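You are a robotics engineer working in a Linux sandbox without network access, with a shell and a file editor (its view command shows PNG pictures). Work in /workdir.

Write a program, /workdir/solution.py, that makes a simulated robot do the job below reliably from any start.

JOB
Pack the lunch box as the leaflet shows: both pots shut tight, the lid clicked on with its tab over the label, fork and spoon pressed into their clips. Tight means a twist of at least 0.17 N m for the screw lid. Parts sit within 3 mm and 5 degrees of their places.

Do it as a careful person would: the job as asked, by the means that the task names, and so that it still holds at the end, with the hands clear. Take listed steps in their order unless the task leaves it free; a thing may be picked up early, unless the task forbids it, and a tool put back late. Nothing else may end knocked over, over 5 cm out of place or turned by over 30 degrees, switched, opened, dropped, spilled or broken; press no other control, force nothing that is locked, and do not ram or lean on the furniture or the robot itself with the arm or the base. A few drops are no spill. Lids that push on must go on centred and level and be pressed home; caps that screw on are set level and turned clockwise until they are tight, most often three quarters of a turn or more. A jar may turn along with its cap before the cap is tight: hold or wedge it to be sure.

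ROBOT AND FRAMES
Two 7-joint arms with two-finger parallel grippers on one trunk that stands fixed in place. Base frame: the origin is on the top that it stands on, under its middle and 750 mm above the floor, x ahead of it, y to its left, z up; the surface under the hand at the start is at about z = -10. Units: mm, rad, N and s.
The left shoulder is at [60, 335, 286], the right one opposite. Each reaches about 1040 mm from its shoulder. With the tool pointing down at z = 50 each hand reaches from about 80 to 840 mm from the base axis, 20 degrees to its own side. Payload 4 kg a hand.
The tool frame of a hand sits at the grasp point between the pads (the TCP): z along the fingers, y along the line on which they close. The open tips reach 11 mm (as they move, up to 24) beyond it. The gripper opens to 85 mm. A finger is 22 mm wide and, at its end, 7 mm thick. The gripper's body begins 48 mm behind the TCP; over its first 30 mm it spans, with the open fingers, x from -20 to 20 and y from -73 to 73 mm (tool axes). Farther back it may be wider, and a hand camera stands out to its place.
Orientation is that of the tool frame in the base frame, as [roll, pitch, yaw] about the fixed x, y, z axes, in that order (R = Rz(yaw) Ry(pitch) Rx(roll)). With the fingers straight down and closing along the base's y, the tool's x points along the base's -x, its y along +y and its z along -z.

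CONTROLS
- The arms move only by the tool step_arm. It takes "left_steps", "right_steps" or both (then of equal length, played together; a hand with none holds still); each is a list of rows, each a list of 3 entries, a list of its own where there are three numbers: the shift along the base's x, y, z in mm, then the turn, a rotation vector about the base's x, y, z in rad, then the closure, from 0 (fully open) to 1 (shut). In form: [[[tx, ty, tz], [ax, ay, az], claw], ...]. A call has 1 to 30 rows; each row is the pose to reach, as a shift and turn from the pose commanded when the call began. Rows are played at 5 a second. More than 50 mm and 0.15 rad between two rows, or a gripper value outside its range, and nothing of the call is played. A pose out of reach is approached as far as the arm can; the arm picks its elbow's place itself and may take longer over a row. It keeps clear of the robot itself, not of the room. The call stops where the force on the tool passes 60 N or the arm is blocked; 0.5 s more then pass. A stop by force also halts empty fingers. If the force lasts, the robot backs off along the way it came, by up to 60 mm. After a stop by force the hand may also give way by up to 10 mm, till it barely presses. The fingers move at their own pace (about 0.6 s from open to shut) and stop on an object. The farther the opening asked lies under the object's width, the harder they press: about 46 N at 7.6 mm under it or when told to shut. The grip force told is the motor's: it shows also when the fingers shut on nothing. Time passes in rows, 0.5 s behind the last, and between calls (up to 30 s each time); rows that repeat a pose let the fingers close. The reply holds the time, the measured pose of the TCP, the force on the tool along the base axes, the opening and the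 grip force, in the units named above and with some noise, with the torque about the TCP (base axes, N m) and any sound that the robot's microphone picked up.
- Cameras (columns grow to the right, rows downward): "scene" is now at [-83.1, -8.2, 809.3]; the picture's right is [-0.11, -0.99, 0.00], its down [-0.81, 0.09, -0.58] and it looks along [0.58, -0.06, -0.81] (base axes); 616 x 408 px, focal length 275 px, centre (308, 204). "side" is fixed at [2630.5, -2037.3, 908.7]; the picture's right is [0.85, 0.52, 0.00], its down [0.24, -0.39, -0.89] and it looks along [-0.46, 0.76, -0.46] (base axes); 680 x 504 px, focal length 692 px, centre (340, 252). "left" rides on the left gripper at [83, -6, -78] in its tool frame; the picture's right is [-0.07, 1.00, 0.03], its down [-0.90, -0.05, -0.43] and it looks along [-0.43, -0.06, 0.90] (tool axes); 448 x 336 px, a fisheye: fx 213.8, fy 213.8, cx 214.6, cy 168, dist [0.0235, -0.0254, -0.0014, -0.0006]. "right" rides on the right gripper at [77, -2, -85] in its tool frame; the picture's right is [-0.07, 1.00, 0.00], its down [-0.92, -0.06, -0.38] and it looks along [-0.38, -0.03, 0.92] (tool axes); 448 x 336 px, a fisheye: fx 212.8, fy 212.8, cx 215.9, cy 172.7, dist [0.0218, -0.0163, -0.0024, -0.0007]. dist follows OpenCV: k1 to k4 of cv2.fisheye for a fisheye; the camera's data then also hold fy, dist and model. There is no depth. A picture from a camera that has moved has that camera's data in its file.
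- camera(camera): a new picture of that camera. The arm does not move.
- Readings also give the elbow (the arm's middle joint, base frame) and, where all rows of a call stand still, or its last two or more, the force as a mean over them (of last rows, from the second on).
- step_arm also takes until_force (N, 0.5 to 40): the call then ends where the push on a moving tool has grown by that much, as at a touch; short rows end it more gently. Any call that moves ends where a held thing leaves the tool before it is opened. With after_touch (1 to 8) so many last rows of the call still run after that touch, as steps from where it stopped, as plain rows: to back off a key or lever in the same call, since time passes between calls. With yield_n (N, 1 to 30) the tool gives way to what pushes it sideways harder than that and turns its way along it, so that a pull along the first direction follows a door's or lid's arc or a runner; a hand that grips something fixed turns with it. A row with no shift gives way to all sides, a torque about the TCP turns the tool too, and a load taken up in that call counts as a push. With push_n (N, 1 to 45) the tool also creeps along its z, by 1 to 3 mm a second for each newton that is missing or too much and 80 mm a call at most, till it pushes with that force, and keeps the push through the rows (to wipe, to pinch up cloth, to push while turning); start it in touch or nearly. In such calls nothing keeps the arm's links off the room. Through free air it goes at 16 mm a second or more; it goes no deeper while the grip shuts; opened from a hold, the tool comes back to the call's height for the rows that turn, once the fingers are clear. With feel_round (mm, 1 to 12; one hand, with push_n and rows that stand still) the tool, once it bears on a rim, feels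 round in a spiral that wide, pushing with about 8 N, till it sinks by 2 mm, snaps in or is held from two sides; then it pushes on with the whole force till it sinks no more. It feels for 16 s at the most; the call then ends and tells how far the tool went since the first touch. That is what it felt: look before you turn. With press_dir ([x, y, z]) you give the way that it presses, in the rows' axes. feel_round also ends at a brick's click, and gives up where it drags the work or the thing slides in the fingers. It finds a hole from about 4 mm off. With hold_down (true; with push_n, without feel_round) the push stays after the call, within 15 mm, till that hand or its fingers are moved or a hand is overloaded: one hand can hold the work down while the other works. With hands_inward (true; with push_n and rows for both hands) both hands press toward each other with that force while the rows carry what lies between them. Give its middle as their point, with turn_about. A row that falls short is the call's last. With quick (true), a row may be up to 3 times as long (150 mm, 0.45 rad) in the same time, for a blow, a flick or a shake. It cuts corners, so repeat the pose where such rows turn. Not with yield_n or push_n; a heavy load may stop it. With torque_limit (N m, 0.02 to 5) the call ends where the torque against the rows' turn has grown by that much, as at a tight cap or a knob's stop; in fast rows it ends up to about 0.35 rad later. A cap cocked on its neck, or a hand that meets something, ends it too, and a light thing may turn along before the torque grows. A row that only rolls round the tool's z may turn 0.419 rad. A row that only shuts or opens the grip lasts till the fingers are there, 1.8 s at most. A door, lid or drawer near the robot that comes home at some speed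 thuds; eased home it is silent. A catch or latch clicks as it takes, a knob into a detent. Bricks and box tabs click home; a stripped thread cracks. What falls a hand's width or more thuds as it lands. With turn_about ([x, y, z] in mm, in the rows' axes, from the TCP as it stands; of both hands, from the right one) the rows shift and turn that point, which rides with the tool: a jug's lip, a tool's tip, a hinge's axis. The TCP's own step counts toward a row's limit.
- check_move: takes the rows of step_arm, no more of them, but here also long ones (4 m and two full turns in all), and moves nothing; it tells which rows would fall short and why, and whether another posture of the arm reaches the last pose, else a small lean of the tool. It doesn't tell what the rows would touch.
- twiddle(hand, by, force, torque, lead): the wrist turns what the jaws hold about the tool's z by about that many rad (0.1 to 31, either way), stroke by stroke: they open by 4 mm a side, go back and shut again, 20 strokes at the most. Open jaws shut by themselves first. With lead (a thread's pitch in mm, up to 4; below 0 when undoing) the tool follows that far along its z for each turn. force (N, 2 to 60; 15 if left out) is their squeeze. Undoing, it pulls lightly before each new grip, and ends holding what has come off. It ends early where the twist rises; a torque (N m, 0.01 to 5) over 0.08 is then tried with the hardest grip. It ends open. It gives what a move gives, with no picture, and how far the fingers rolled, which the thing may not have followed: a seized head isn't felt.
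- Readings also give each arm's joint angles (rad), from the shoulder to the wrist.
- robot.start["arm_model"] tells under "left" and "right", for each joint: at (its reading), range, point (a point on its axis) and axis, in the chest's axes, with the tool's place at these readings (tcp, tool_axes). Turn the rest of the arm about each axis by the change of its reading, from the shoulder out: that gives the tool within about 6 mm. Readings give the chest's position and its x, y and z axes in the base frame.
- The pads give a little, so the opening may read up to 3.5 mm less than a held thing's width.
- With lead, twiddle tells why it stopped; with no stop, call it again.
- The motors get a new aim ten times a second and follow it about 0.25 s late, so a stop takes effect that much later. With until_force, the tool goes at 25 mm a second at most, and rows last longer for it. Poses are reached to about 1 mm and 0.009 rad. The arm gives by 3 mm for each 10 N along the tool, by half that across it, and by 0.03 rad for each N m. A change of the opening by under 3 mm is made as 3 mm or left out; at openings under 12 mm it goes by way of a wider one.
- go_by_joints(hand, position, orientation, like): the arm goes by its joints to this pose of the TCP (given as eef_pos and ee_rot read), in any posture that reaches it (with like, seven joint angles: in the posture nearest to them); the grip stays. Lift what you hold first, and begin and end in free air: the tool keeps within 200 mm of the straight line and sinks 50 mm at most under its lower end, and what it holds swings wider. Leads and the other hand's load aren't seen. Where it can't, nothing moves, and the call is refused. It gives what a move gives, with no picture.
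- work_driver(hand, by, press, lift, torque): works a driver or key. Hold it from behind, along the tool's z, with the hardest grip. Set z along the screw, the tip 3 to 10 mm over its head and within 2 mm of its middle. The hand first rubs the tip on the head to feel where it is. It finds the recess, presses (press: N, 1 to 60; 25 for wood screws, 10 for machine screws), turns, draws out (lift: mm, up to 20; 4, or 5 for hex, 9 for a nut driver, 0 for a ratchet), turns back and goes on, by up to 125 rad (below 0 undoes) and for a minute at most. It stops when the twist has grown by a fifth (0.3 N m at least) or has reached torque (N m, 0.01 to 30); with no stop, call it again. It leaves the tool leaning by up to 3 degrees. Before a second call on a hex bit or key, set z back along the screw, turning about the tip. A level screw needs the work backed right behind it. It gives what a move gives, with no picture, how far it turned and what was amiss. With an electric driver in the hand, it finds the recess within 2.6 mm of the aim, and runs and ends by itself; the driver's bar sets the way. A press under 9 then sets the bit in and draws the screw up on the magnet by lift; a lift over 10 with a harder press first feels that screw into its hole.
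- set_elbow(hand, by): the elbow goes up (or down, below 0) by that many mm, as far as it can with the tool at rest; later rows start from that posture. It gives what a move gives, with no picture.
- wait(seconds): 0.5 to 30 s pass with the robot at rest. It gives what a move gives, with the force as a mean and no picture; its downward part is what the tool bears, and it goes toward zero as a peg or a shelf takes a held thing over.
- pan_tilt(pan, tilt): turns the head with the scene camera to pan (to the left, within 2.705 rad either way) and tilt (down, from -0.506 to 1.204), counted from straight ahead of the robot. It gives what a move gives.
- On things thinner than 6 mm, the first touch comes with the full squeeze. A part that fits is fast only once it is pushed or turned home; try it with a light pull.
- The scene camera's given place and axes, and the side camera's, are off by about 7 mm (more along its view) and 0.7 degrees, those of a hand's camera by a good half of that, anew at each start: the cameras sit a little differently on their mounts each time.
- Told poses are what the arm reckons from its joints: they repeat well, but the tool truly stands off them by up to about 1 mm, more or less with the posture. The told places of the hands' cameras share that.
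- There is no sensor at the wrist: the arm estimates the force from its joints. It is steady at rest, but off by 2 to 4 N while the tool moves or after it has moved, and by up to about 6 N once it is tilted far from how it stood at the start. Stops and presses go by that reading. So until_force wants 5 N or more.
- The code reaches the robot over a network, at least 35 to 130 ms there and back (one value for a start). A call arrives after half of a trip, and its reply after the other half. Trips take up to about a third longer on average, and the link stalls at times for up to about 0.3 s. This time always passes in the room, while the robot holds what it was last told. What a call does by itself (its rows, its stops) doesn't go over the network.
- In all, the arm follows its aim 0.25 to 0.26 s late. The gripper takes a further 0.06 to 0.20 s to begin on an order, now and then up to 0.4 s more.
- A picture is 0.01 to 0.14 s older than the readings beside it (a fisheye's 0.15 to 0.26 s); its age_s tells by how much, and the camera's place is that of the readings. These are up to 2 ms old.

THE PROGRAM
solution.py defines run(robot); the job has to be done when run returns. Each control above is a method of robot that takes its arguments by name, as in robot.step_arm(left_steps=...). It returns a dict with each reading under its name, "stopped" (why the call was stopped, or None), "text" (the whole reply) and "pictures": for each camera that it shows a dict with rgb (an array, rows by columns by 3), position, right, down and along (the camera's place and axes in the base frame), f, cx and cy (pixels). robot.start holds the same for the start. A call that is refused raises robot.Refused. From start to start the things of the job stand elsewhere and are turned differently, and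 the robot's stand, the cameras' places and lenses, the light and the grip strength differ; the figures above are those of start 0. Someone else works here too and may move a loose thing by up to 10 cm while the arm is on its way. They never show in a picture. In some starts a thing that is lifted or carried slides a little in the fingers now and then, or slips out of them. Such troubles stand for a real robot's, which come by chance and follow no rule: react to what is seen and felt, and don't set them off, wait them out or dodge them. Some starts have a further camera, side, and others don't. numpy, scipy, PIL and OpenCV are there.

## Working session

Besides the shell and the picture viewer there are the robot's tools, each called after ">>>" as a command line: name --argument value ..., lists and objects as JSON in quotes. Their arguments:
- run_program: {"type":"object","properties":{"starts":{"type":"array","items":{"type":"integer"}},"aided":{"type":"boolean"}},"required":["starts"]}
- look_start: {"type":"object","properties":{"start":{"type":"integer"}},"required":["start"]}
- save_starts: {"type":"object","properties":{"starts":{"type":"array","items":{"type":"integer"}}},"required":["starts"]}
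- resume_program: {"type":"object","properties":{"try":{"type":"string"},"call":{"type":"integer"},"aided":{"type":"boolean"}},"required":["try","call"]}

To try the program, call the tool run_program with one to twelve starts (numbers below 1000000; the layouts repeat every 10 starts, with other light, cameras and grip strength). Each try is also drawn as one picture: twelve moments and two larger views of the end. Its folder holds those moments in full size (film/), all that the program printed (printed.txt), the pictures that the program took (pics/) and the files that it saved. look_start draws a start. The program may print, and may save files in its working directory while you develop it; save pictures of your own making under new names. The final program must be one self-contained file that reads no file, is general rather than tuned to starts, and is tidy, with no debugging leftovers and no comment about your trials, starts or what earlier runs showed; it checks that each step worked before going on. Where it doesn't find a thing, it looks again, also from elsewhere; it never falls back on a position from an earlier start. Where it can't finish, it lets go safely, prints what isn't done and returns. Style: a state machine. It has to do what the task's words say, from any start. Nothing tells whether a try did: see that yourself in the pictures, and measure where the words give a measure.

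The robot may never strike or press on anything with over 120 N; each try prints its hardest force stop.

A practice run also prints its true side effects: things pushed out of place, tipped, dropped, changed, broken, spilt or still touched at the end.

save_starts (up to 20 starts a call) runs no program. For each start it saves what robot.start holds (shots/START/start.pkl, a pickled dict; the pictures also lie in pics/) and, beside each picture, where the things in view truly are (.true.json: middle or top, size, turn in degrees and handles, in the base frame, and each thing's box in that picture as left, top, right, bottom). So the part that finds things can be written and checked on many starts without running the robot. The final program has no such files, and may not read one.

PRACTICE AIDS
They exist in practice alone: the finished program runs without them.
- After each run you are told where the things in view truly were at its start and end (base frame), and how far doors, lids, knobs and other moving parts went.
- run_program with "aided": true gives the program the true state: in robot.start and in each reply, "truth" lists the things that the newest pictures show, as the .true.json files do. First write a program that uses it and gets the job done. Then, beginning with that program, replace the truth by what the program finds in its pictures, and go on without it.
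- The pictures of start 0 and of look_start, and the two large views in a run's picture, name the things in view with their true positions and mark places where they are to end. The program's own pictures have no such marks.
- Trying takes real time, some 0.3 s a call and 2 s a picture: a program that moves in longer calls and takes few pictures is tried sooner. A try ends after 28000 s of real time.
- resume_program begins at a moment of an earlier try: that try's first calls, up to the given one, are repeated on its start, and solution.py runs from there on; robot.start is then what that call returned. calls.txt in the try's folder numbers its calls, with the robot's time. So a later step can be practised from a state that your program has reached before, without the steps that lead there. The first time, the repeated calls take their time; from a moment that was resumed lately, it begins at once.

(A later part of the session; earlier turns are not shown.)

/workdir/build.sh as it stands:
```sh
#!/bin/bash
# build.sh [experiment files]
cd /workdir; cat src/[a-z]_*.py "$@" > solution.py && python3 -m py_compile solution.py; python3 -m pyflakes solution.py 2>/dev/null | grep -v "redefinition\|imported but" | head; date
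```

```bash
cd /workdir && cat src/h_packer.py
```

```text
# ---------------------------------------------------------------------------
# The state machine. Each state is the method of its name and gives the next state.
# ---------------------------------------------------------------------------

class State(Enum):
    FIND_BOX = auto()
    CALIBRATE = auto()
    FIND_LABEL = auto()
    TAKE_STOCK = auto()
    CHOOSE = auto()
    LOCATE = auto()
    GRASP = auto()
    CARRY = auto()
    SEAT = auto()
    RELEASE = auto()
    CHECK = auto()
    NUDGE = auto()
    PRESS = auto()
    SCREW = auto()
    TIGHTEN = auto()
    SEARCH = auto()
    RETRIEVE = auto()
    HAND_OVER = auto()
    SET_BACK = auto()
    RECOVER = auto()
    FINISH = auto()
    END = auto()


class Packer:
    MOST_TROUBLES = 25
    MOST_TRIES = 14  # of grasps, nudges and strokes on one part
    TWIST = 0.2  # N m that the screw lid has to withstand

    def __init__(self, robot):
        self.link, self.bench = Link(robot), Bench()
        self.hands = [Hand(self.link, side) for side in ("left", "right")]
        self.hand, self.part = self.hands[0], None  # those at work
        self.held = None  # the pose of the part in the tool frame
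        self.taken_at = self.target = None  # the poses of the TCP for grasping it and for setting it down
        self.grip_view = self.overview = None  # the views of it as it was grasped, and of the whole board
        self.random = np.random.default_rng(0)
        self.troubles = self.looks = 0
        self.ready = self.doubt = False

    def run(self):
        state = State.FIND_BOX
        while state is not State.END:
            try:
                state = getattr(self, state.name.lower())()
            except Trouble as trouble:
                print(f"{state.name}: {trouble}")
                self.troubles += 1
                state = State.RECOVER if self.troubles < self.MOST_TROUBLES else State.FINISH

    # Helpers

    def use(self, hand):
        for other in self.hands:
            if other is not hand:
                other.park()
        self.hand = hand
        return hand

    def use_nearest(self, place):
        """The hand at work, unless the other one reaches the place clearly better."""
        def cost(hand):
            return hand.effort(hand_pose(place, hand.bearing(place))) - 1.5 * (hand is self.hand)
        return self.use(min(self.hands, key=cost))

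    def look_from(self, T):
        self.hand.travel(T, self.bench.cruise, Hand.OPEN)
        return self.hand.look()

    def openings(self, how=None):
        """The openings at which the fingers come down round the part, hold it and let it go."""
        how = how or self.part.how
        return np.array([how.width + 14, how.held, how.loose]) * self.bench.scale

    def best_target(self, hand, hold, goal, relief=None):
        """The cost and the pose of the TCP for setting the part down; hold is the TCP in its frame."""
        period, relief = self.part.how.period, relief or self.bench.relief(goal, self.part)
        first = 0 if period else yaw_of(self.bench.box) - yaw_of(goal @ hold)
        poses = [goal @ level((0, 0, 0), first + turn) @ hold for turn in np.arange(0, 6.2, period or PI / 12)]
        return min(((hand.effort(T) + relief.crowding(T, self.openings()[1:]), T) for T in poses), key=first_item)

    def plan_grasp(self):
        """The hand, and its pose in the part's frame, with most room at both ends of the way."""
        part, bench, how = self.part, self.bench, self.part.how
        here, there = bench.relief(part.pose, part), bench.relief(bench.goal(part), part)
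        wide, held, loose = self.openings()
        first = 0 if how.period else yaw_of(bench.box) - yaw_of(part.pose)
        apart = PI / 2 if part.kind == "ice pack" else PI if how.period else PI / 12
        options = []
        for hand, x, turn in product(self.hands, how.offsets, np.arange(0, 6.2, apart)):
            hold = hand_pose((x * bench.scale, 0, how.tips * bench.scale + tip_reach(held)), first + turn)
            T = part.pose @ hold
            cost = hand.effort(T) + here.crowding(T, (held, loose)) + here.crowding(T, (wide,)) / 2 + abs(x) / 2
            cost += self.best_target(hand, hold, bench.goal(part), there)[0]
            options.append((cost - (hand is self.hand), hand, hold))
        return min(options, key=first_item)[1:]

    def touch_top(self):
        """Sets the finger tips on the middle of a packed part; gives the TCP's pose for that."""
        part, bench = self.part, self.bench
        relief, spread = bench.relief(part.pose, part), part.how.spread
        top = np.array([0, 0, part.how.top * bench.scale + tip_reach(spread)])
        hand = self.use(min(self.hands, key=lambda hand: abs(hand.spare_reach(hand_pose(part.pose[:3, 3], 0)) - 250)))
        if part.fastening == "screw" and not part.fast:
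            start = hand.above(part.pose[:3, 3] + top, 2.2)
        else:
            way = unit(bench.error(part)[:3]) * (part.how.inside > 0)
            start = min((hand_pose(part.pose[:3, 3] + top, yaw_of(bench.box) + k * PI / 8) for k in range(16)),
                        key=lambda T: hand.effort(T) + relief.crowding(T, (spread, part.how.inside or spread))
                        + 12 * abs(way @ T[:3, 0]))
        hand.travel(at_height(start, bench.cruise) @ pose((-40, 0, 0)), bench.cruise, spread)
        views = [hand.look()]
        bench.track_box(views)
        if not bench.track_part(part, views):
            raise Trouble(f"the {part.kind} is not where it was put")
        start[:2, 3] = part.pose[:2, 3]
        hand.go(at_height(start, bench.cruise), raised(start, 14), pace=20)
        hand.settle(raised(start, 14))
        hand.touch(raised(start, -14))
        return start

    def excess(self):
        """How much too high the part under the finger tips stands."""
        part, bench = self.part, self.bench
        return self.hand.tcp[2, 3] - tip_reach(self.hand.gap) - part.how.top * bench.scale - bench.goal(part)[2, 3]

    # Getting to know the place

    def find_box(self):
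        bench, area = self.bench, (level((480, 0, 3)), (380, 600))
        for hand in self.hands:
            hand.straighten()
        for pan in np.roll([0.0, 0.45, -0.45], self.troubles):
            self.link.call("pan_tilt", pan=float(pan), tilt=0.92)
            views = [View(self.link.call("camera", camera="scene")["pictures"]["scene"])]
            lid = bench.guesses("box lid", views, *area, 1)[0][1]
            for score, T in bench.guesses("box", views, *area, 4):
                if score > 0.45 and not bench.lies_on("box", T, lid[:3, 3]):
                    bench.box = T
                    return State.CALIBRATE
        raise Trouble("the box is not in sight")

    def calibrate(self):
        """Feels the height of the box's floor. Then fits the box, the scale of the set and each
        camera's seat on its hand to views all round."""
        bench, views, heights = self.bench, {}, []
        for hand in self.hands:
            self.use(hand)
            turns = hand.sign * np.array([-2.3, -0.8, 0.8, 2.3])
            far = [self.look_from(hand.above(bench.beside(hand.sign * 110, 230), turn)) for turn in turns[1::-1]]
            bench.box = bench.guesses("box", far, bench.box, (120, 120), 1)[0][1]
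            views[hand] = far + [self.look_from(hand.above(bench.beside(0, 120), turn)) for turn in turns]
            hand.go(hand.above(bench.beside(0, 120)), gap=0)
            hand.go(raised(hand.tcp, -65), pace=20)
            heights.append(hand.touch(raised(hand.tcp, -55)))
            hand.ease_off(12)
        bench.box = at_height(bench.box, np.mean(heights) - FLOOR * bench.scale)
        bench.scale = np.mean([bench.calibrate(views[hand], True)[1] for hand in self.hands])
        for hand in self.hands:
            bench.box, _, hand.mount_error = bench.calibrate(views[hand], False)
            hand.balance_white(views[hand])
        return State.FIND_LABEL

    def find_label(self):
        bench = self.bench
        sides = [bench.box, bench.box @ level((0, 0, 0), PI)]
        for box in sorted(sides, key=lambda box: box[:3, 1] @ box[:3, 3]):
            T = box @ hand_pose((0, -100, 140), -PI / 2)
            view = self.look_from(self.use_nearest(T[:3, 3]).within_reach(T))
            wall = np.array([[(x, -BOX_Y, z) for z in (18, 22, 25)] for x in (-70, -15, 0, 15, 70)])
            saturation = sample(view.hsv[1], view.project(apply(box, wall * bench.scale))).mean(1)
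            if saturation[1:4].mean() < 0.7 * saturation[::4].mean():
                bench.box, self.ready = box, True
                return State.TAKE_STOCK
        raise Trouble("the box's label is not in sight")

    def take_stock(self):
        """Finds the loose parts anew, from other places each time. What doesn't stand on the board is astray."""
        bench, self.overview = self.bench, []
        for part in bench.parts:
            part.pose = part.pose if part.packed else None
        for hand in sorted(self.hands, key=lambda hand: hand is not self.hand):
            place = bench.beside(hand.sign * (190, 250, 110)[self.looks % 3], (225, 260)[self.looks % 2])
            self.use(hand)
            self.overview += [self.look_from(hand.above(place, turn)) for turn in hand.round_trip()]
        if not bench.lid.astray:
            bench.track_box(self.overview)
        bench.take_stock(self.overview)
        self.looks += 1
        for part in bench.parts:
            part.astray = part.pose is None
        if bench.rear is None:
            bench.mark_leaflet()
        return State.CHOOSE

    def choose(self):
        """Goes on with what is astray, or else the first step of the leaflet that is not as it should be."""
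        bench = self.bench
        for part in sorted(bench.parts, key=lambda part: part.tries if part.astray else np.inf):
            if not part.packed:
                state = State.SEARCH if part.astray else State.LOCATE
            elif bench.is_off(part):
                part.corrections += 1
                part = bench.rider(part) or part
                state = State.NUDGE if part.how.drag else State.LOCATE
            elif part.fastening and not part.fast:
                state = State.SCREW if part.fastening == "screw" else State.PRESS
            else:
                continue
            self.part = part
            part.tries += 1
            return state if part.tries <= self.MOST_TRIES else State.FINISH
        return State.FINISH

    # Moving a part

    def locate(self):
        part, bench = self.part, self.bench
        for _ in range(3):
            hand, hold = self.plan_grasp()
            self.use(hand)
            if part is bench.lid and not bench.over_box(part.pose):  # in the hand, it will hide the box
                bench.track_box([self.look_from(at_height(bench.goal(part) @ hold, bench.cruise + 10))])
            over = at_height(hand_pose((part.pose @ hold)[:3, 3], yaw_of(part.pose @ hold)), bench.cruise)
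            aside = min((over @ pose((0, y, 0)) for y in (45, -45)), key=lambda T: norm((T - bench.box)[:2, 3]))
            views = [self.look_from(hand.within_reach(aside)), self.look_from(over)]
            before, found = part.pose, bench.find_near(part.kind, part.pose, views, 30)
            if found is None:
                if part.packed:
                    bench.forget(part)
                return State.TAKE_STOCK
            bench.move_part(part, found)
            if norm(difference(before, found) * LEVERS) < 8:
                self.taken_at = found @ hold
                return State.GRASP
        raise Trouble(f"the {part.kind} does not lie still")

    def grasp(self):
        part, bench, hand = self.part, self.bench, self.hand
        (wide, held, loose), relief = self.openings(), bench.relief(part.pose, part)
        wide = loose if relief.overlaps(self.taken_at, (wide,))[1] else wide
        hold = inverse(part.pose) @ raised(self.taken_at, min(relief.overlaps(self.taken_at, (held,))[0], 5))
        top = max(corners[:, 2].max() for corners in bench.solids(part.kind, part.pose))
        ready = at_height(part.pose @ hold, max(top + 12, bench.ground + 42) + tip_reach(wide))
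        hand.go(ready, gap=wide, pace=15)
        hand.settle(ready)
        if hand.lower(part.pose @ hold, 4, 6):
            raise Trouble(f"the fingers met something on their way down to the {part.kind}")
        merit, found = bench.refine(part.kind, part.pose, [hand.look()])
        moved = merit < 0.2 or (merit > 0.6 and norm((found - part.pose)[:2, 3]) > 4)
        self.doubt = moved and not self.doubt
        if self.doubt:
            hand.go(ready, pace=15)
            return State.CHOOSE
        hand.settle(part.pose @ hold)
        hand.grip(*np.multiply(part.how.shut, bench.scale))
        self.taken_at, self.held = hand.tcp, inverse(hand.tcp) @ part.pose
        self.held = centred(self.held, part.how.period)
        part.packed = part.fast = False
        if not held / 2 < hand.gap < held + 5:
            raise Trouble(f"the fingers do not close on the {part.kind} as they should")
        self.grip_view = hand.look()
        return State.CARRY

    def carry(self):
        """Brings the part over its place and sees there how it, the box and its base now stand."""
        part, bench, hand = self.part, self.bench, self.hand
        height = bench.skyline + 10 + hand.tcp[2, 3] - (hand.tcp @ self.held)[2, 3]
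        over = self.best_target(hand, inverse(self.held), bench.goal(part))[1]
        hand.go(at_height(hand.tcp, height), pace=14)
        for back in (0,) if part.base in (None, bench.lid) else (40, 0):  # from right above, it hides its base
            hand.go(at_height(over, height) @ pose((-back, 0, 0)), pace=30)
            view = hand.look()
            self.held = bench.in_hand(part.kind, self.held, self.grip_view, view)
            if self.held is None:
                bench.forget(part)
                raise Trouble(f"the {part.kind} has slipped from the fingers")
            hidden = bench.solids(part.kind, view.tcp @ self.held)
            if part is not bench.lid:
                bench.track_box([view], hidden)
            if back and not bench.track_part(part.base, [view], hidden) and part.tries < 2:
                raise Trouble(f"the {part.base.kind} does not show where it was put")
        self.target = self.best_target(hand, inverse(self.held), bench.goal(part))[1]
        hand.go(at_height(self.target, height), pace=25)
        return State.SEAT

    def seat(self):
        part, bench, hand, target = self.part, self.bench, self.hand, self.target
        hand.settle(at_height(target, hand.tcp[2, 3] - 4))
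        if part.how.push:
            part.snaps = self.link.snaps
            self.insert(target)
        else:
            fall = bench.relief(target, part).overlaps(target, self.openings()[1:])[0]
            target = raised(target, 1.04 * fall + 0.8)
            if not hand.lower(raised(target, 5), 4, 6):
                hand.settle(raised(target, 5))
                hand.lower(target, 1.5, 6)
        excess = hand.tcp[2, 3] - target[2, 3]
        if excess > (part.proud + 2.5 if part.how.push else 7):
            hand.ease_off(8)
            raise Trouble(f"the {part.kind} stops {excess:.0f} mm over its place")
        part.fast = part.fastening == "slot" and abs(excess) < 1.8
        return State.RELEASE

    def insert(self, target):
        """Lowers the part into its seat. Where it comes down on an edge instead, it is tried a little
        to and fro. For a divider the height tells the edge: the rim, where it has to go away from
        the end that bears, then the guides, then the notch."""
        part, hand = self.part, self.hand
        entry = part.how.entry * self.bench.scale
        height, across, along = entry, iter((-1, 2, -3, 4, -2)), iter((0.7, -1.4, 2.1, -2.8, 1.4))
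        for _ in range(5):
            hand.go(at_height(target, min(target[2, 3] + height + 4, hand.tcp[2, 3])), pace=8)
            hand.settle(at_height(target, hand.tcp[2, 3]))
            unloaded = hand.read("wrist_torque")
            hand.lower(raised(target, -5), 2, 5.5)
            height = hand.tcp[2, 3] - target[2, 3]
            if height < part.proud + 2.5:
                hand.press(part.how.push, target[2, 3] - 3)
                return
            if "divider" in part.kind and height > entry - 6:
                hand.press(5, hand.tcp[2, 3] - 2)
                shift = (-np.sign(np.cross(UP, hand.read("wrist_torque") - unloaded) @ target[:3, 0]), 0, 0)
            else:
                shift = (next(along), 0, 0) if "divider" in part.kind and height < 30 else (0, next(across), 0)
            hand.ease_off(4)
            target = target @ pose(shift)

    def release(self):
        part, hand = self.part, self.hand
        part.pose, part.packed = hand.tcp @ self.held, True
        height = part.pose[2, 3] if part.fastening in ("snap", "screw") else self.bench.goal(part)[2, 3]
        part.pose = level(np.r_[part.pose[:2, 3], height], yaw_of(part.pose))
        hand.ease_off()
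        self.let_go()
        return State.CHECK

    def let_go(self):
        hand = self.hand
        hand.set_gap(self.openings()[2])
        self.held = None
        hand.go(raised(hand.tcp, 25), pace=6)
        hand.go(at_height(hand.tcp, max(hand.tcp[2, 3], self.bench.cruise)), pace=15)

    def check(self):
        """Measures all that is packed against the box."""
        bench = self.bench
        place = bench.beside(0, 118)
        hand = self.use_nearest(place)
        turn = wrap(yaw_of(bench.box) - hand.bearing(place) - PI / 2, PI).clip(-0.9, 0.9)
        turns = sorted((turn + PI / 2, turn - PI / 2), key=lambda turn: abs(turn - hand.winding(hand.tcp)))
        views = [self.look_from(hand.above(place, turn)) for turn in turns]
        bench.track_box(views)
        for part in bench.parts:
            if not bench.in_sight(part) or ("divider" in part.kind and part is not self.part):
                continue
            if not bench.track_part(part, views) and not bench.rider(part):
                print(f"The {part.kind} is not at its place.")
                bench.forget(part)
        return State.TAKE_STOCK if any(part.astray for part in bench.parts) else State.CHOOSE

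    # Work with the finger tips

    def nudge(self):
        """Drags the part to its place, by its top or with the fingers spread inside it."""
        start = self.touch_top()
        hand, part = self.hand, self.part
        if part.how.inside:
            hand.ease_off(2)
            hand.set_gap(part.how.inside * self.bench.scale)
        else:
            hand.press(7, start[2, 3] - 8)
        step = self.bench.error(part.base if part.fastening else part)
        hand.line(step, max(norm(step[:3]), 20 * abs(step[5])) + 1)
        if part.how.inside:
            hand.set_gap(0)
        hand.ease_off(12)
        return State.CHECK

    def press(self):
        """Presses the part home. What snaps must have been heard to, or have borne the full force twice."""
        part, bench = self.part, self.bench
        start = self.touch_top()
        silent = part.fastening == "snap" and self.link.snaps == part.snaps
        self.hand.press(54 if silent else 25, start[2, 3] - 14)
        if silent and self.link.snaps == part.snaps:
            self.hand.ease_off()
            self.hand.press(54, start[2, 3] - 14)
        excess = self.excess()
        self.hand.ease_off(12)
        part.packed = part.fast = excess < 2.4
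        part.pose = at_height(part.pose, bench.goal(part)[2, 3] + excess * (not part.fast))
        if not part.fast:
            print(f"The {part.kind} does not go home and stands {excess:.1f} mm high.")
        return State.CHECK if part.fast else State.CHOOSE

    def screw(self):
        """Runs the lid down its thread, stroke by stroke, and keeps the pot in its place."""
        part, bench, turn = self.part, self.bench, 4.2
        for _ in range(7):
            start = self.touch_top()
            hand = self.hand
            hand.press(13, start[2, 3] - 14)
            before, feed = self.excess(), PITCH * turn / (2 * PI)
            hand.line(bench.error(part.base) - (0, 0, feed, 0, 0, turn), 30, push_n=13)
            after = self.excess()
            hand.ease_off(12)
            part.pose = at_height(part.pose, bench.goal(part)[2, 3] + max(after, 0))
            if before - after < 0.5 * feed and after < 1.8:
                return State.TIGHTEN
        raise Trouble(f"the screw lid still stands {after:.1f} mm high")

    def tighten(self):
        """A hard push holds the pot on the floor of the box while the lid is turned. Then the lid
        has to withstand the twist, twice."""
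        part, turn = self.part, np.array([0, 0, 0, 0, 0, -1.0])
        start = self.touch_top()
        hand, proofs = self.hand, 0
        for stroke in range(5):
            hand.press(51, start[2, 3] - 8)
            if stroke == 0:
                hand.line(1.2 * turn, 12)
            else:
                proofs += "torque" in hand.line(0.4 * turn, 10, torque_limit=self.TWIST)
            hand.ease_off(4)
            if proofs == 2:
                part.fast, part.pose = True, at_height(part.pose, self.bench.goal(part)[2, 3])
                return State.CHECK
            hand.lower(raised(hand.tcp, -15), 2, 6)
        raise Trouble("the screw lid does not take the twist")

    # Bringing back a part that has gone astray

    def search(self):
        part, bench = self.part, self.bench
        for place in Hunt(bench, part.kind, self.overview).spots():
            hand, views = self.use_nearest(bench.headroom(place)), []
            for aside in (0, 120):
                for turn in hand.round_trip():
                    stand = bench.headroom(apply(hand.above(place, turn), (0, aside, 0)))
                    views.append(self.look_from(hand.above(stand, turn)))
            rank, T = Hunt(bench, part.kind, views).near(place, self.random)
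            if rank > Hunt.FOUND:
                bench.turn_up(part, T)
                return State.RETRIEVE if part.astray else State.CHECK
        part.astray = False
        raise Trouble(f"the {part.kind} is not in sight")

    def plan_retrieval(self):
        """The hand, its handling and its pose in the part's frame; each try varies the choice."""
        part, options = self.part, []
        here = self.bench.relief(part.pose, part)
        for (cost, how, hold), hand in product(holds(part.kind, self.bench.scale), self.hands):
            T, (wide, held, loose) = part.pose @ hold, self.openings(how)
            lean, askew = PI - tilt_of(T), PI - tilt_of(hold)
            if lean < 0.9 and not 0.8 < askew < 1.5:
                cost += hand.effort(T) + 15 * lean ** 2 + 5 * min(askew, 1) + self.random.normal(0, part.tries / 2)
                options.append((cost + here.crowding(T, (held, loose)) + here.crowding(T, (wide,)) / 2, hand, how, hold))
        if not options:
            raise Trouble(f"there is no way to take the {part.kind} as it lies")
        return min(options, key=first_item)[1:]

    def take(self, hand, how, T, lying):
        """Advances along the fingers to T and shuts them on the part that is lying so."""
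        wide, held, _ = self.openings(how)
        hand.settle(T @ pose((0, 0, -30)))
        if hand.lower(T, 3, 6):
            hand.settle(hand.tcp @ pose((0, 0, -1)))
        hand.grip(*np.multiply(how.shut, self.bench.scale))
        if not held / 2 < hand.gap < held + 5:
            hand.set_gap(wide)
            raise Trouble(f"the fingers do not close on the {self.part.kind} as they should")
        self.hand, self.held = hand, inverse(hand.tcp) @ lying

    def retrieve(self):
        part, bench = self.part, self.bench
        hand, how, hold = self.plan_retrieval()
        T, (wide, _, loose), relief = part.pose @ hold, self.openings(how), bench.relief(part.pose, part)
        gap = next((gap for gap in np.arange(wide, loose, -2) if not relief.overlaps(raised(T, 3), (gap,))[1]), loose)
        self.use(hand).travel(T @ pose((0, 0, -45)), bench.cruise + 20, gap, 20)
        self.take(hand, how, T, part.pose)
        self.taken_at = hand.tcp
        hand.go(raised(hand.tcp, 40), pace=8)
        hand.go(at_height(hand.tcp, bench.cruise + 110), pace=20)
        return State.SET_BACK if tilt_of(hold) > 2 else State.HAND_OVER

    def hand_over(self):
        """The other hand takes the part from its top, in the air between the arms."""
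        part, bench, giver, hold = self.part, self.bench, self.hand, inverse(self.held)
        taker = next(hand for hand in self.hands if hand is not giver)
        second = second_hold(part.kind, bench.scale, hold, giver.gap)
        inward = np.sin(np.arccos(np.clip(hold[:3, 2] @ second[:3, 2], -1, 1)) / 2)
        wanted = [(0, -hand.sign * inward, -np.sqrt(1 - inward ** 2)) for hand in (giver, taker)] + [UP]
        turn = Rotation.align_vectors(wanted, [hold[:3, 2], second[:3, 2], hold[:3, 0]], (1, 1, 0.01))[0]
        meeting, back = pose((520, 0, bench.ground + 330), turn.as_rotvec()), pose((0, 0, -70))
        try:
            taker.set_gap(self.openings()[0])
            taker.swing(meeting @ second @ back @ back)
            giver.swing(meeting @ hold @ back)
            giver.settle(meeting @ hold)
            self.take(taker, part.how, meeting @ second, meeting)
            self.taken_at = self.best_target(taker, second, part.home)[1]
            giver.set_gap(giver.gap + 20)
        finally:
            for hand in (giver, taker):
                hand.line(difference(hand.tcp, hand.tcp @ back), 7)
            for hand in (giver, taker):
                hand.straighten()
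        return State.SET_BACK

    def set_back(self):
        part = self.part
        self.taken_at = self.best_target(self.hand, inverse(self.held), part.home)[1]
        self.put_back()
        part.pose = None
        return State.TAKE_STOCK

    # Trouble and the end

    def put_back(self):
        hand, bench = self.hand, self.bench
        if hand.strain.any():
            hand.ease_off(4)
        if self.held is not None:
            hand.travel(raised(self.taken_at, 12), bench.cruise + 20, pace=20)
            hand.settle(raised(self.taken_at, 12))
            hand.lower(raised(self.taken_at, -1), 2, 6)
            self.let_go()

    def recover(self):
        self.put_back()
        return State.TAKE_STOCK if self.ready else State.FIND_BOX

    def finish(self):
        for step in (self.put_back, self.hand.park, *(hand.park for hand in self.hands)):
            try:
                step()
            except Trouble as trouble:
                print(trouble)
        left = [part.kind for part in self.bench.parts
                if not part.packed or (part.fastening and not part.fast) or self.bench.is_off(part)]
        print("Not done: " + ", ".join(left) if left else "The lunch box is packed.")
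        return State.END
```

```bash
cd /workdir && cat tmp/ed.py tmp/cases.py tmp/x3.py tmp/x4.py exp/drops2.py exp/log.py exp/only.py tmp/rl.py tmp/calls.py tmp/show.py; ls runs 2>/dev/null | tail -30; ls
```

```text
def sub(f,a,b):
    f='/workdir/'+f;s=open(f).read();assert s.count(a)==1,(f,s.count(a),a);open(f,'w').write(s.replace(a,b))
def between(f,a,b,new):
    f='/workdir/'+f;s=open(f).read();i=s.index(a);j=s.index(b,i) if b else len(s);open(f,'w').write(s[:i]+new+s[j:])
A,B,C,E,F,G='src/a_geom.py','src/b_view.py','src/c_kinds.py','src/e_hand.py','src/f_bench.py','src/h_packer.py';S='src/g_stray.py'
import os;os.environ['OMP_NUM_THREADS']='1';os.environ['OPENBLAS_NUM_THREADS']='1'
exec(open('/workdir/tmp/rl.py').read())
cv2.setNumThreads(0)
from multiprocessing import Pool
def cases():
    for f in sorted(glob.glob('/workdir/runs/02[89]_*')):
        name=os.path.basename(f);R=Run(name);L=R.log;old=[]
        i0=[i for i,l in enumerate(L) if l['state']=='locate'][0];b0=R.bench(i0);b0.mark_leaflet()
        for i,l in enumerate(L):
            if l['state']=='search' and L[i-1]['state']!='search' and i+8<=len(L):
                b=R.bench(i);b.first_place,b.rear=b0.first_place,b0.rear;p=b.parts[l['part']];p.pose=None
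                at=np.mean([L[j]['tcp'][:3,3] for j in range(i,i+4)],0)
                c=[t for j in range(i,i+8) for t in L[j]['truth'] if NAME.get(t['name'],t['name'])==p.kind]
                if c and not (name=='029_start55' and len(old)>0): old.append(1);yield name,R,i,b,p,min(c,key=lambda t:norm(at[:2]-t['centre'][:2]))
CASES=sorted(cases(),key=lambda r:r[4].kind)
exec(open('/workdir/tmp/cases.py').read())
def job(n):
    name,R,i,b,p,t=CASES[n];t0=time.time()
    S=list(Hunt(b,p.kind,[R.view(j) for j in range(i-8,i)]).spots())
    e=[norm(s[:2]-t['centre'][:2]) for s in S];lim=np.ptp(np.vstack(b.solids(p.kind,np.eye(4)))[:,0])/2
    return '%d %s %s z%d'%(n,p.kind[:5],' '.join('%d'%x for x in e),S[np.argmin(e)][2]-t['centre'][2]) if e[0]>lim or abs(S[0][2]-t['centre'][2])>18 else '',time.time()-t0
with Pool(2) as pool: O=pool.map(job,[int(a) for a in sys.argv[1:]] or range(len(CASES)),1)
print(len(O),' | '.join(o[0] for o in O if o[0]),np.mean([o[1] for o in O]))
exec(open('/workdir/tmp/cases.py').read())
def job(n):
    name,R,i,b,p,t=CASES[n]
    V=[R.view(j) for j in range(i,i+8)];t0=time.time();H=Hunt(b,p.kind,V);rng=np.random.default_rng(n+int(os.environ.get('SEED',0)))
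    rank,T=H.near(np.array(t['centre'])+rng.normal(0,7,3),rng);C=T@inverse(H.origin)
    s='%d %s r%.2f e%.0f %d/%d'%(n,p.kind[:5],rank,norm(C[:3,3]-t['centre']),np.degrees(tilt_of(T)),t['tilt'])
    if p.kind in DETAILS: s+=' d%.2f/%.2f'%(H.detail(C),H.detail(C@pose(turn=(PI,0,0))))
    if abs(np.degrees(tilt_of(T))-t['tilt'])>8 or norm(C[:3,3]-t['centre'])>6: s+=' BAD'
    v=max(V,key=lambda v:v.sight(t['centre']));im=draw(v,b.bodies(p.kind,T),size=200);cv2.putText(im,str(n),(2,12),0,.45,(255,255,255))
    return s,im,time.time()-t0
with Pool(2) as pool: O=pool.map(job,[int(a) for a in sys.argv[1:]] or range(len(CASES)),1)
print(' | '.join(o[0] for o in O if 'BAD' in o[0] or len(O)<25 or os.environ.get('ALL')),'%.1fs'%np.mean([o[2] for o in O]),sum('BAD' in o[0] for o in O),'bad');mont([o[1] for o in O if 'BAD' in o[0] or len(O)<19] or [O[0][1]],6)

# data collection: drop parts mid-carry, SEARCH them, leave them lying
def drop(self,rng):
    b=self.bench;p=self.part;h=self.hand;self.state='drop'
    height=b.skyline+10+h.tcp[2,3]-(h.tcp@self.held)[2,3]
    over=at_height(self.best_target(h,inverse(self.held),b.goal(p))[1],height)
    h.go(at_height(h.tcp,height),pace=14)
    poses=h.path([over],30);o=h.tcp;n=max(1,int(len(poses)*rng.uniform(.25,.95)))
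    rows=[[list(map(float,s[:3])),list(map(float,s[3:])),float(1-(h.asked if i<n else min(self.openings()[0]+14,85))/85)] for i,s in enumerate([difference(o,T) for T in poses[:n]+[poses[n-1]]*3])]
    self.link.call('step_arm',**{h.side+'_steps':rows[:30]});self.held=None;h.asked=85
def where(self,at):
    c=[t for l in LOG[-8:] for t in l['truth'] if NAME.get(t['name'],t['name'])==self.part.kind and all(q.pose is None or q is self.part or norm(q.pose[:2,3]-t['centre'][:2])>8 for q in self.bench.parts if q.kind==self.part.kind)]
    return c and min(c,key=lambda t:norm(at-t['centre']))
def choose(self):
    b=self.bench;rng=np.random.default_rng(int(abs(b.box[0,3])*1000))
    first=3
    if not all(p.fast for p in b.parts[:first]): return _choose(self)
    for k in ([0,1,3,4,6,13,14,15] if first==0 else [4,5,6,7,9,11,12,14]):
        self.part=p=b.parts[k]
        if p.pose is None: continue
        if p.base: p.place=p.place+p.base.place;p.base=None
        try:
            if self.locate() is not State.GRASP: continue
            if self.grasp() is not State.CARRY: continue
            drop(self,rng);at=self.hand.tcp[:3,3];b.forget(p)
            self.take_stock();t=where(self,at)
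            if t:
                Hunt.spots=lambda s:[np.array(t['centre'])];Hunt.near=lambda s,*a:(0,None)
                try: self.search()
                except Trouble: p.astray=True
                note('@',p.kind,apply(inverse(b.box),t['centre']).round(),t['tilt'])
        except Trouble as t:
            note('@',t);self.held=None;self.hand.set_gap(60);self.hand.go(at_height(self.hand.tcp,b.ground+150))
    return State.FINISH
_choose=Packer.choose
Packer.choose=choose


import pickle, zlib, time as _time, traceback
np.set_printoptions(precision=2,suppress=True,linewidth=200)
NAME={'mini quiche':'quiche','lunch box lid':'box lid','lunch fork':'fork','lunch spoon':'spoon'}
LOG=[];CALLS=[];TRACE=[];P=[None];LAST=[None]
def note(*a): TRACE.append('%4d %6.1f '%(len(CALLS),P[0].link.readings['time'])+' '.join(str(x) for x in a))
_print=print
def print(*a): _print('[%d]'%len(CALLS),*a);note('>>>',*a)
_call=Link.call
def call(self,control,**a):
    r=_call(self,control,**a);R=self.readings;pk=P[0];s=pk.hand.side
    if control=='step_arm': s='left' if 'left_steps' in a else 'right'
    if control=='camera' and a['camera']!='scene': s=a['camera']
    h=[h for h in pk.hands if h.side==s][0]
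    extra=[l for l in r.get('text','').split('\n') if not l.startswith(('left','right','time','chest','head','stopped'))] if control!='camera' else []
    CALLS.append(dict(control=control,side=s,t=R['time'],tcp=h.tcp,F=h.read('ft_force'),T=h.read('wrist_torque'),gap=h.gap,ff=h.read('finger_force'),q=h.read('joint angles'),stopped=r.get('stopped'),extra=extra,opts={k:v for k,v in a.items() if 'steps' not in k},last=a.get(s+'_steps',[None])[-1],n=len(a.get(s+'_steps',[]))))
    if (r.get('stopped') and 'until' not in str(a.keys())) or any('heard' in e for e in extra): note('   !',(r.get('stopped') or '')[:110],' '.join(extra)[:120])
    if control=='camera' and a['camera']!='scene':
        pic=dict(r['pictures'][s]);pic['rgb']=None;b=pk.bench
        LAST[0]=r.get('truth')
        LOG.append(dict(n=len(CALLS),side=s,pic=pic,truth=r.get('truth'),gap=h.gap,ff=h.squeeze,tcp=h.tcp,M=h.mount_error,bal=h.balance,box=b.box,scale=b.scale,held=pk.held,state=pk.state,part=b.parts.index(pk.part) if pk.part else None,parts=[(p.pose,p.packed,p.fast) for p in b.parts]))
    return r
Link.call=call
def truepose(t,sc):
    k=NAME.get(t['name'],t['name'])
    T=level(t['centre'],np.radians(t['yaw']))
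    V=np.vstack([c for _,c in SHAPES[k]]);mid=(V.min(0)+V.max(0))/2
    if k=='box lid': mid[1]=-4.3
    return T@pose(-mid*sc)
def versus(kind,T,frame):
    c=[t for t in LAST[0] or [] if NAME.get(t['name'],t['name'])==kind]
    if not c or T is None: return ''
    t=min(c,key=lambda t:norm(T[:3,3]-t['centre']));Q=truepose(t,P[0].bench.scale);per=HANDLING[kind].period
    return 'true-est %s yaw %.1f tilt %s'%((frame[:3,:3].T@(Q-T)[:3,3]).round(1),np.degrees(wrap(yaw_of(Q)-yaw_of(T),per)) if per else 0,t.get('tilt'))
_fit=Fit.__init__;FITS=[]
def fit(self,*a,**k): _fit(self,*a,**k);FITS.append((self.merit,self.x))
Fit.__init__=fit
_ih=Bench.in_hand
def in_hand(self,kind,held,first,now,*a):
    n=len(FITS);r=_ih(self,kind,held,first,now,*a);note('   in hand'+' SLID'*(r is not held),*['%.2f %s'%(m,(x*(1,1,1,57,57,57)).round(1)) for m,x in FITS[n:]],versus(kind,now.tcp@held,now.tcp),'gap',P[0].hand.gap);return r
Bench.in_hand=in_hand
_ex=Packer.excess
def excess(self): r=_ex(self);note('   excess %.2f push %.1f'%(r,self.hand.push),self.hand.read('wrist_torque'));return r
Packer.excess=excess
def wrapstate(name):
    f=getattr(Packer,name)
    def g(self):
        self.state=name;n=len(FITS);r=f(self);b=self.bench;p=self.part;h=self.hand
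        m='m '+' '.join('%d'%(100*m) for m,_ in FITS[n:n+13]) if len(FITS)>n else ''
        if name=='choose': note('==',r.name,p and p.kind)
        elif name=='calibrate': note(name,m,b.box[:3,3],b.scale,[(difference(np.eye(4),h.mount_error)*LEVERS,h.balance) for h in self.hands])
        elif name=='check': note(name,h.side,m,' '.join('%s%s'%(q.kind[:3],(b.box[:3,:3].T@b.error(q)[:3])[:2].round(1)) +('%.1f'%np.degrees(b.error(q)[5]) if q.how.period else '') for q in b.parts if q.packed and (q is p or q is p.base or norm(b.error(q)[:2])>1.2)),versus(p.kind,p.pose,b.box))
        elif name in('locate','grasp'): note(name,h.side,m,versus(p.kind,p.pose,h.tcp),'gap',h.gap,h.read('finger_force'),'w %.1f'%h.winding(h.tcp))
        elif name=='seat': note(name,'->',r.name,'d',difference(self.target,h.tcp)[:3],'push %.1f'%h.push,'w %.1f'%h.winding(h.tcp),'yaw %.0f'%np.degrees(wrap(yaw_of(h.tcp)-yaw_of(b.box))))
        elif name=='take_stock': note(name,[(q.kind,versus(q.kind,q.pose,b.box)) for q in b.parts if q is p])
        elif name!='release': note(name,h.side,m)
        return r
    setattr(Packer,name,g)
for st in State:
    if st is not State.END: wrapstate(st.name.lower())
_lower=Hand.lower
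def lower(self,goal,*a):
    r=_lower(self,goal,*a)
    if P[0].state=='seat' and r and P[0].part.how.push: note('   met at %.1f'%(self.tcp[2,3]-P[0].target[2,3]),(inverse(P[0].target)@goal)[:2,3].round(1))
    return r
Hand.lower=lower
_touch=Hand.touch
def touch(self,g):
    r=_touch(self,g)
    if P[0].state in('calibrate','find_label'): note('   touch',self.side,'%.2f'%r)
    return r
Hand.touch=touch
Packer.MOST_TROUBLES=6;Packer.MOST_TRIES=7
def run(robot):
    P[0]=pk=Packer(robot);pk.state=''
    try: pk.run()
    except Exception: note(traceback.format_exc());print(traceback.format_exc().splitlines()[-1])
    finally:
        pickle.dump(dict(log=LOG,calls=CALLS,start=robot.start.get('truth')),open('log.pkl','wb'));open('trace.txt','w').write('\n'.join(TRACE)+'\n')

ONLY=[0,1,2,11,7,9,12,4]
_leaflet=leaflet
def leaflet():
    L=_leaflet();return [L[k] for k in ONLY]+[p for k,p in enumerate(L) if k not in ONLY]
_choose=Packer.choose
def choose(self):
    s=_choose(self)
    return State.FINISH if self.part and self.bench.parts.index(self.part)>=len(ONLY) else s
Packer.choose=choose
import sys;sys.path.insert(0,'/workdir/tmp')
exec(open('/workdir/tmp/dev.py').read())
from PIL import Image
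import os
class Run:
    def __init__(s,name):
        s.name=name;d=loadrun(name);s.log=d['log'];s.calls=d['calls'];s.start=d['start']
        s.files=sorted(glob.glob(f'/workdir/runs/{name}/pics/*.png'),key=lambda f:int(os.path.basename(f).split('_')[0]))
        s.hand=[f for f in s.files if ('left' in f or 'right' in f) and not os.path.basename(f).startswith('000')]
    def view(s,i,M=None):
        l=s.log[i];pic=dict(l['pic']);pic['rgb']=np.array(Image.open(s.hand[i]).convert('RGB'))
        return hview(dict(l,pic=pic),l['M'] if M is None else M,l['bal'])
    def true(s,i,kind,near=None):
        l=s.log[i];c=[t for t in l['truth'] or [] if NAME.get(t['name'],t['name'])==kind or (kind=='box' and t['name']=='lunch box')]
        if not c: return None
        return c[0] if near is None else min(c,key=lambda t:norm(np.array(t['centre'])[:2]-near[:2]))
    def bench(s,i):
        l=s.log[i];b=Bench();b.box=l['box'];b.scale=l['scale']
        for p,(T,pk,f) in zip(b.parts,l['parts']): p.pose,p.packed,p.fast=T,pk,f
        return b
exec(open('/workdir/tmp/rl.py').read())
R=Run(sys.argv[1])
for n in range(int(sys.argv[2]),int(sys.argv[3])+1):
    c=R.calls[n-1];T=c['tcp'];Rm=T[:3,:3]
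    if c['control']=='camera':
        l=[l for l in R.log if l['n']==n];s=''
        if l and l[0]['part'] is not None:
            l=l[0];k=Bench().parts[l['part']].kind;t=R.true(R.log.index(l) if 0 else [x['n'] for x in R.log].index(n),k,T[:3,3]);s=(l['state'],k,t and (t['centre'],t['yaw'],t['tilt']))
        print(n,'cam',s);continue
    print(n,'%.1f'%c['t'],c['side'][0],T[:3,3].round(1),'lean',np.degrees(Rm.T@UP)[:2].round(1),'F',(Rm.T@c['F']).round(1),'T',(Rm.T@c['T']).round(2),'g',c['gap'],c['ff'],'n',c['n'],*c['opts'].values(),(c['stopped'] or '')[11:60],' '.join(e for e in c['extra'] if 'heard' in e))
exec(open('/workdir/tmp/rl.py').read())
ims=[]
for a in sys.argv[1:]:
    name,ns=a.split(':');R=Run(name)
    for n in ns.split(','):
        i=max(j for j,l in enumerate(R.log) if l['n']<=int(n));ims.append(draw(R.view(i),[],full=True,size=448))
mont(ims,3)
023_start31
023_start32
023_start33
023_start34
023_start35
024_start35
024_start36
024_start37
024_start38
025_start40
025_start41
025_start42
025_start43
026_start40
026_start42
026_start44
026_start45
027_start40
027_start46
027_start47
028_start48
028_start49
028_start50
028_start51
028_start52
028_start53
029_start54
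029_start55
029_start56
029_start57
__pycache__
build.sh
exp
explib.py
pics
runs
shots
solution.py
src
start0
tmp
```

```bash
cd /workdir && ./build.sh exp/log.py
```

```text
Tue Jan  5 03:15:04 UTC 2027
```

>>> run_program --starts '[58,59,60,61]' --aided true

```text
start 58: the program ran to its end; ended at 1361 s after 913 calls; force stops 0; side effects: none; picture: runs/030_start58/film.png
truly, at the start (base frame, mm): long divider middle [322.0, -49.0, 26.0], turned 96.0 degrees; short divider middle [571.0, -62.0, 26.0], turned 111.0 degrees; short divider middle [560.0, 112.0, 26.0], turned -58.0 degrees; dip pot middle [309.0, 207.0, 24.0], turned -26.0 degrees; raisin pot middle [367.0, 339.0, 24.0], turned 178.0 degrees; baking cup middle [473.0, 166.0, 17.0], turned 98.0 degrees; mini quiche middle [306.0, 142.0, 19.0], turned 104.0 degrees; baking cup middle [461.0, 251.0, 17.0], turned 98.0 degrees; mini quiche middle [547.0, 263.0, 19.0], turned 153.0 degrees; clementine middle [315.0, 297.0, 26.0], turned 167.0 degrees; ice pack middle [445.0, 342.0, 19.0], turned -15.0 degrees; snap lid middle [409.0, 150.0, 12.0], turned -44.0 degrees; screw lid middle [372.0, 240.0, 12.0], turned -3.0 degrees; lunch box lid middle [437.0, -263.0, 21.0], turned -86.0 degrees; lunch fork middle [567.0, -257.0, 18.0], turned 98.0 degrees; lunch spoon middle [618.0, -266.0, 18.0], turned 112.0 degrees
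truly, at the end (base frame, mm): long divider middle [449.0, -12.0, 30.0], turned 98.0 degrees; short divider middle [444.0, 23.0, 30.0], turned 8.0 degrees; short divider middle [453.0, -47.0, 30.0], turned 8.0 degrees; dip pot middle [421.0, -89.0, 28.0], turned -133.0 degrees; raisin pot middle [496.0, -78.0, 28.0], turned 16.0 degrees; baking cup middle [485.0, -6.0, 21.0], turned 81.0 degrees; mini quiche middle [484.0, -6.0, 26.0], turned -136.0 degrees; baking cup middle [410.0, -17.0, 21.0], turned 65.0 degrees; mini quiche middle [409.0, -18.0, 26.0], turned -62.0 degrees; clementine middle [401.0, 53.0, 30.0], turned 62.0 degrees; ice pack middle [475.0, 63.0, 23.0], turned -81.0 degrees; snap lid middle [421.0, -89.0, 43.0], turned 45.0 degrees; screw lid middle [496.0, -78.0, 43.0], turned 178.0 degrees; lunch box lid middle [453.0, -12.0, 66.0], turned 98.0 degrees; lunch fork middle [493.0, -8.0, 72.0], turned 97.0 degrees; lunch spoon middle [405.0, -20.0, 72.0], turned 98.0 degrees
[913] The lunch box is packed.

start 59: the program ran to its end; ended at 1233 s after 837 calls; force stops 0; side effects: none; picture: runs/030_start59/film.png
truly, at the start (base frame, mm): long divider middle [323.0, -18.0, 27.0], turned -102.0 degrees; short divider middle [531.0, -156.0, 27.0], turned 50.0 degrees; short divider middle [574.0, -2.0, 27.0], turned 83.0 degrees; dip pot middle [373.0, 119.0, 26.0], turned -29.0 degrees; raisin pot middle [479.0, 296.0, 26.0], turned 83.0 degrees; baking cup middle [516.0, 101.0, 19.0], turned 78.0 degrees; mini quiche middle [383.0, 201.0, 21.0], turned -67.0 degrees; baking cup middle [533.0, 182.0, 19.0], turned 78.0 degrees; mini quiche middle [535.0, 254.0, 21.0], turned 73.0 degrees; clementine middle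 [407.0, 280.0, 28.0], turned 75.0 degrees; ice pack middle [599.0, 153.0, 20.0], turned 165.0 degrees; snap lid middle [469.0, 206.0, 14.0], turned 100.0 degrees; screw lid middle [442.0, 98.0, 14.0], turned 104.0 degrees; lunch box lid middle [343.0, -280.0, 22.0], turned -112.0 degrees; lunch fork middle [457.0, -317.0, 19.0], turned -102.0 degrees; lunch spoon middle [507.0, -314.0, 20.0], turned 69.0 degrees
truly, at the end (base frame, mm): long divider middle [434.0, -56.0, 31.0], turned -102.0 degrees; short divider middle [427.0, -90.0, 31.0], turned -12.0 degrees; short divider middle [441.0, -22.0, 31.0], turned -12.0 degrees; dip pot middle [383.0, -116.0, 29.0], turned -29.0 degrees; raisin pot middle [454.0, -132.0, 29.0], turned 106.0 degrees; baking cup middle [397.0, -48.0, 23.0], turned 44.0 degrees; mini quiche middle [397.0, -49.0, 28.0], turned -7.0 degrees; baking cup middle [469.0, -64.0, 23.0], turned 64.0 degrees; mini quiche middle [470.0, -64.0, 28.0], turned 117.0 degrees; clementine middle [412.0, 21.0, 31.0], turned 30.0 degrees; ice pack middle [484.0, 5.0, 24.0], turned -101.0 degrees; snap lid middle [383.0, -116.0, 44.0], turned 56.0 degrees; screw lid middle [454.0, -132.0, 44.0], turned 4.0 degrees; lunch box lid middle [437.0, -57.0, 66.0], turned 78.0 degrees; lunch fork middle [476.0, -67.0, 72.0], turned 78.0 degrees; lunch spoon middle [390.0, -49.0, 72.0], turned 78.0 degrees
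[837] The lunch box is packed.

start 60: the program ran to its end; ended at 1337 s after 855 calls; force stops 0; side effects: none; picture: runs/030_start60/film.png
truly, at the start (base frame, mm): long divider middle [362.0, -115.0, 21.0], turned -71.0 degrees; short divider middle [607.0, -219.0, 21.0], turned 76.0 degrees; short divider middle [596.0, -10.0, 21.0], turned -85.0 degrees; dip pot middle [364.0, 30.0, 19.0], turned 94.0 degrees; raisin pot middle [422.0, 194.0, 19.0], turned -100.0 degrees; baking cup middle [517.0, 42.0, 13.0], turned 94.0 degrees; mini quiche middle [580.0, 109.0, 15.0], turned -102.0 degrees; baking cup middle [511.0, 125.0, 13.0], turned 94.0 degrees; mini quiche middle [368.0, 103.0, 15.0], turned -149.0 degrees; clementine middle [483.0, 206.0, 21.0], turned 29.0 degrees; ice pack middle [349.0, 205.0, 14.0], turned -12.0 degrees; snap lid middle [422.0, 49.0, 7.0], turned -153.0 degrees; screw lid middle [438.0, 110.0, 7.0], turned 60.0 degrees; lunch box lid middle [460.0, -374.0, 16.0], turned -86.0 degrees; lunch fork middle [574.0, -383.0, 13.0], turned -76.0 degrees; lunch spoon middle [628.0, -373.0, 13.0], turned 94.0 degrees
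truly, at the end (base frame, mm): long divider middle [486.0, -129.0, 24.0], turned -87.0 degrees; short divider middle [484.0, -95.0, 24.0], turned 3.0 degrees; short divider middle [488.0, -164.0, 24.0], turned -177.0 degrees; dip pot middle [452.0, -202.0, 23.0], turned 93.0 degrees; raisin pot middle [526.0, -198.0, 23.0], turned -62.0 degrees; baking cup middle [450.0, -132.0, 16.0], turned 13.0 degrees; mini quiche middle [522.0, -127.0, 21.0], turned 3.0 degrees; baking cup middle [522.0, -127.0, 16.0], turned 103.0 degrees; mini quiche middle [450.0, -131.0, 21.0], turned -150.0 degrees; clementine middle [445.0, -62.0, 25.0], turned 89.0 degrees; ice pack middle [517.0, -57.0, 18.0], turned 93.0 degrees; snap lid middle [452.0, -202.0, 38.0], turned -34.0 degrees; screw lid middle [526.0, -198.0, 38.0], turned -14.0 degrees; lunch box lid middle [490.0, -129.0, 60.0], turned 93.0 degrees; lunch fork middle [530.0, -128.0, 65.0], turned 93.0 degrees; lunch spoon middle [443.0, -134.0, 65.0], turned 93.0 degrees
[855] The lunch box is packed.

start 61: the program ran to its end; ended at 1486 s after 989 calls; force stops 0; side effects: none; picture: runs/030_start61/film.png
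truly, at the start (base frame, mm): long divider middle [314.0, -135.0, 26.0], turned -54.0 degrees; short divider middle [583.0, -63.0, 26.0], turned -68.0 degrees; short divider middle [479.0, 80.0, 26.0], turned -54.0 degrees; dip pot middle [161.0, 144.0, 25.0], turned 31.0 degrees; raisin pot middle [184.0, 85.0, 25.0], turned 28.0 degrees; baking cup middle [370.0, 102.0, 18.0], turned 126.0 degrees; mini quiche middle [227.0, 186.0, 20.0], turned 112.0 degrees; baking cup middle [320.0, 171.0, 18.0], turned 126.0 degrees; mini quiche middle [270.0, 228.0, 20.0], turned 17.0 degrees; clementine middle [245.0, -6.0, 26.0], turned 142.0 degrees; ice pack middle [393.0, 197.0, 19.0], turned 163.0 degrees; snap lid middle [246.0, 125.0, 13.0], turned -72.0 degrees; screw lid middle [292.0, 52.0, 13.0], turned 145.0 degrees; lunch box lid middle [546.0, -304.0, 21.0], turned -69.0 degrees; lunch fork middle [640.0, -204.0, 18.0], turned 122.0 degrees; lunch spoon middle [687.0, -196.0, 18.0], turned 126.0 degrees
truly, at the end (base frame, mm): long divider middle [432.0, -66.0, 30.0], turned -54.0 degrees; short divider middle [411.0, -37.0, 30.0], turned -144.0 degrees; short divider middle [453.0, -94.0, 30.0], turned 36.0 degrees; dip pot middle [443.0, -144.0, 28.0], turned 32.0 degrees; raisin pot middle [503.0, -100.0, 28.0], turned -80.0 degrees; baking cup middle [402.0, -86.0, 21.0], turned 47.0 degrees; mini quiche middle [461.0, -43.0, 26.0], turned -144.0 degrees; baking cup middle [461.0, -43.0, 21.0], turned 46.0 degrees; mini quiche middle [402.0, -85.0, 26.0], turned -148.0 degrees; clementine middle [359.0, -28.0, 30.0], turned -53.0 degrees; ice pack middle [418.0, 15.0, 23.0], turned 126.0 degrees; snap lid middle [443.0, -144.0, 43.0], turned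 -147.0 degrees; screw lid middle [503.0, -100.0, 43.0], turned -153.0 degrees; lunch box lid middle [435.0, -63.0, 66.0], turned 126.0 degrees; lunch fork middle [468.0, -40.0, 71.0], turned 126.0 degrees; lunch spoon middle [397.0, -93.0, 71.0], turned 126.0 degrees
[272] CARRY: the box is not where it was
[307] GRASP: the fingers met something on their way down to the screw lid
[760] CARRY: the box is not where it was
[989] The lunch box is packed.
```

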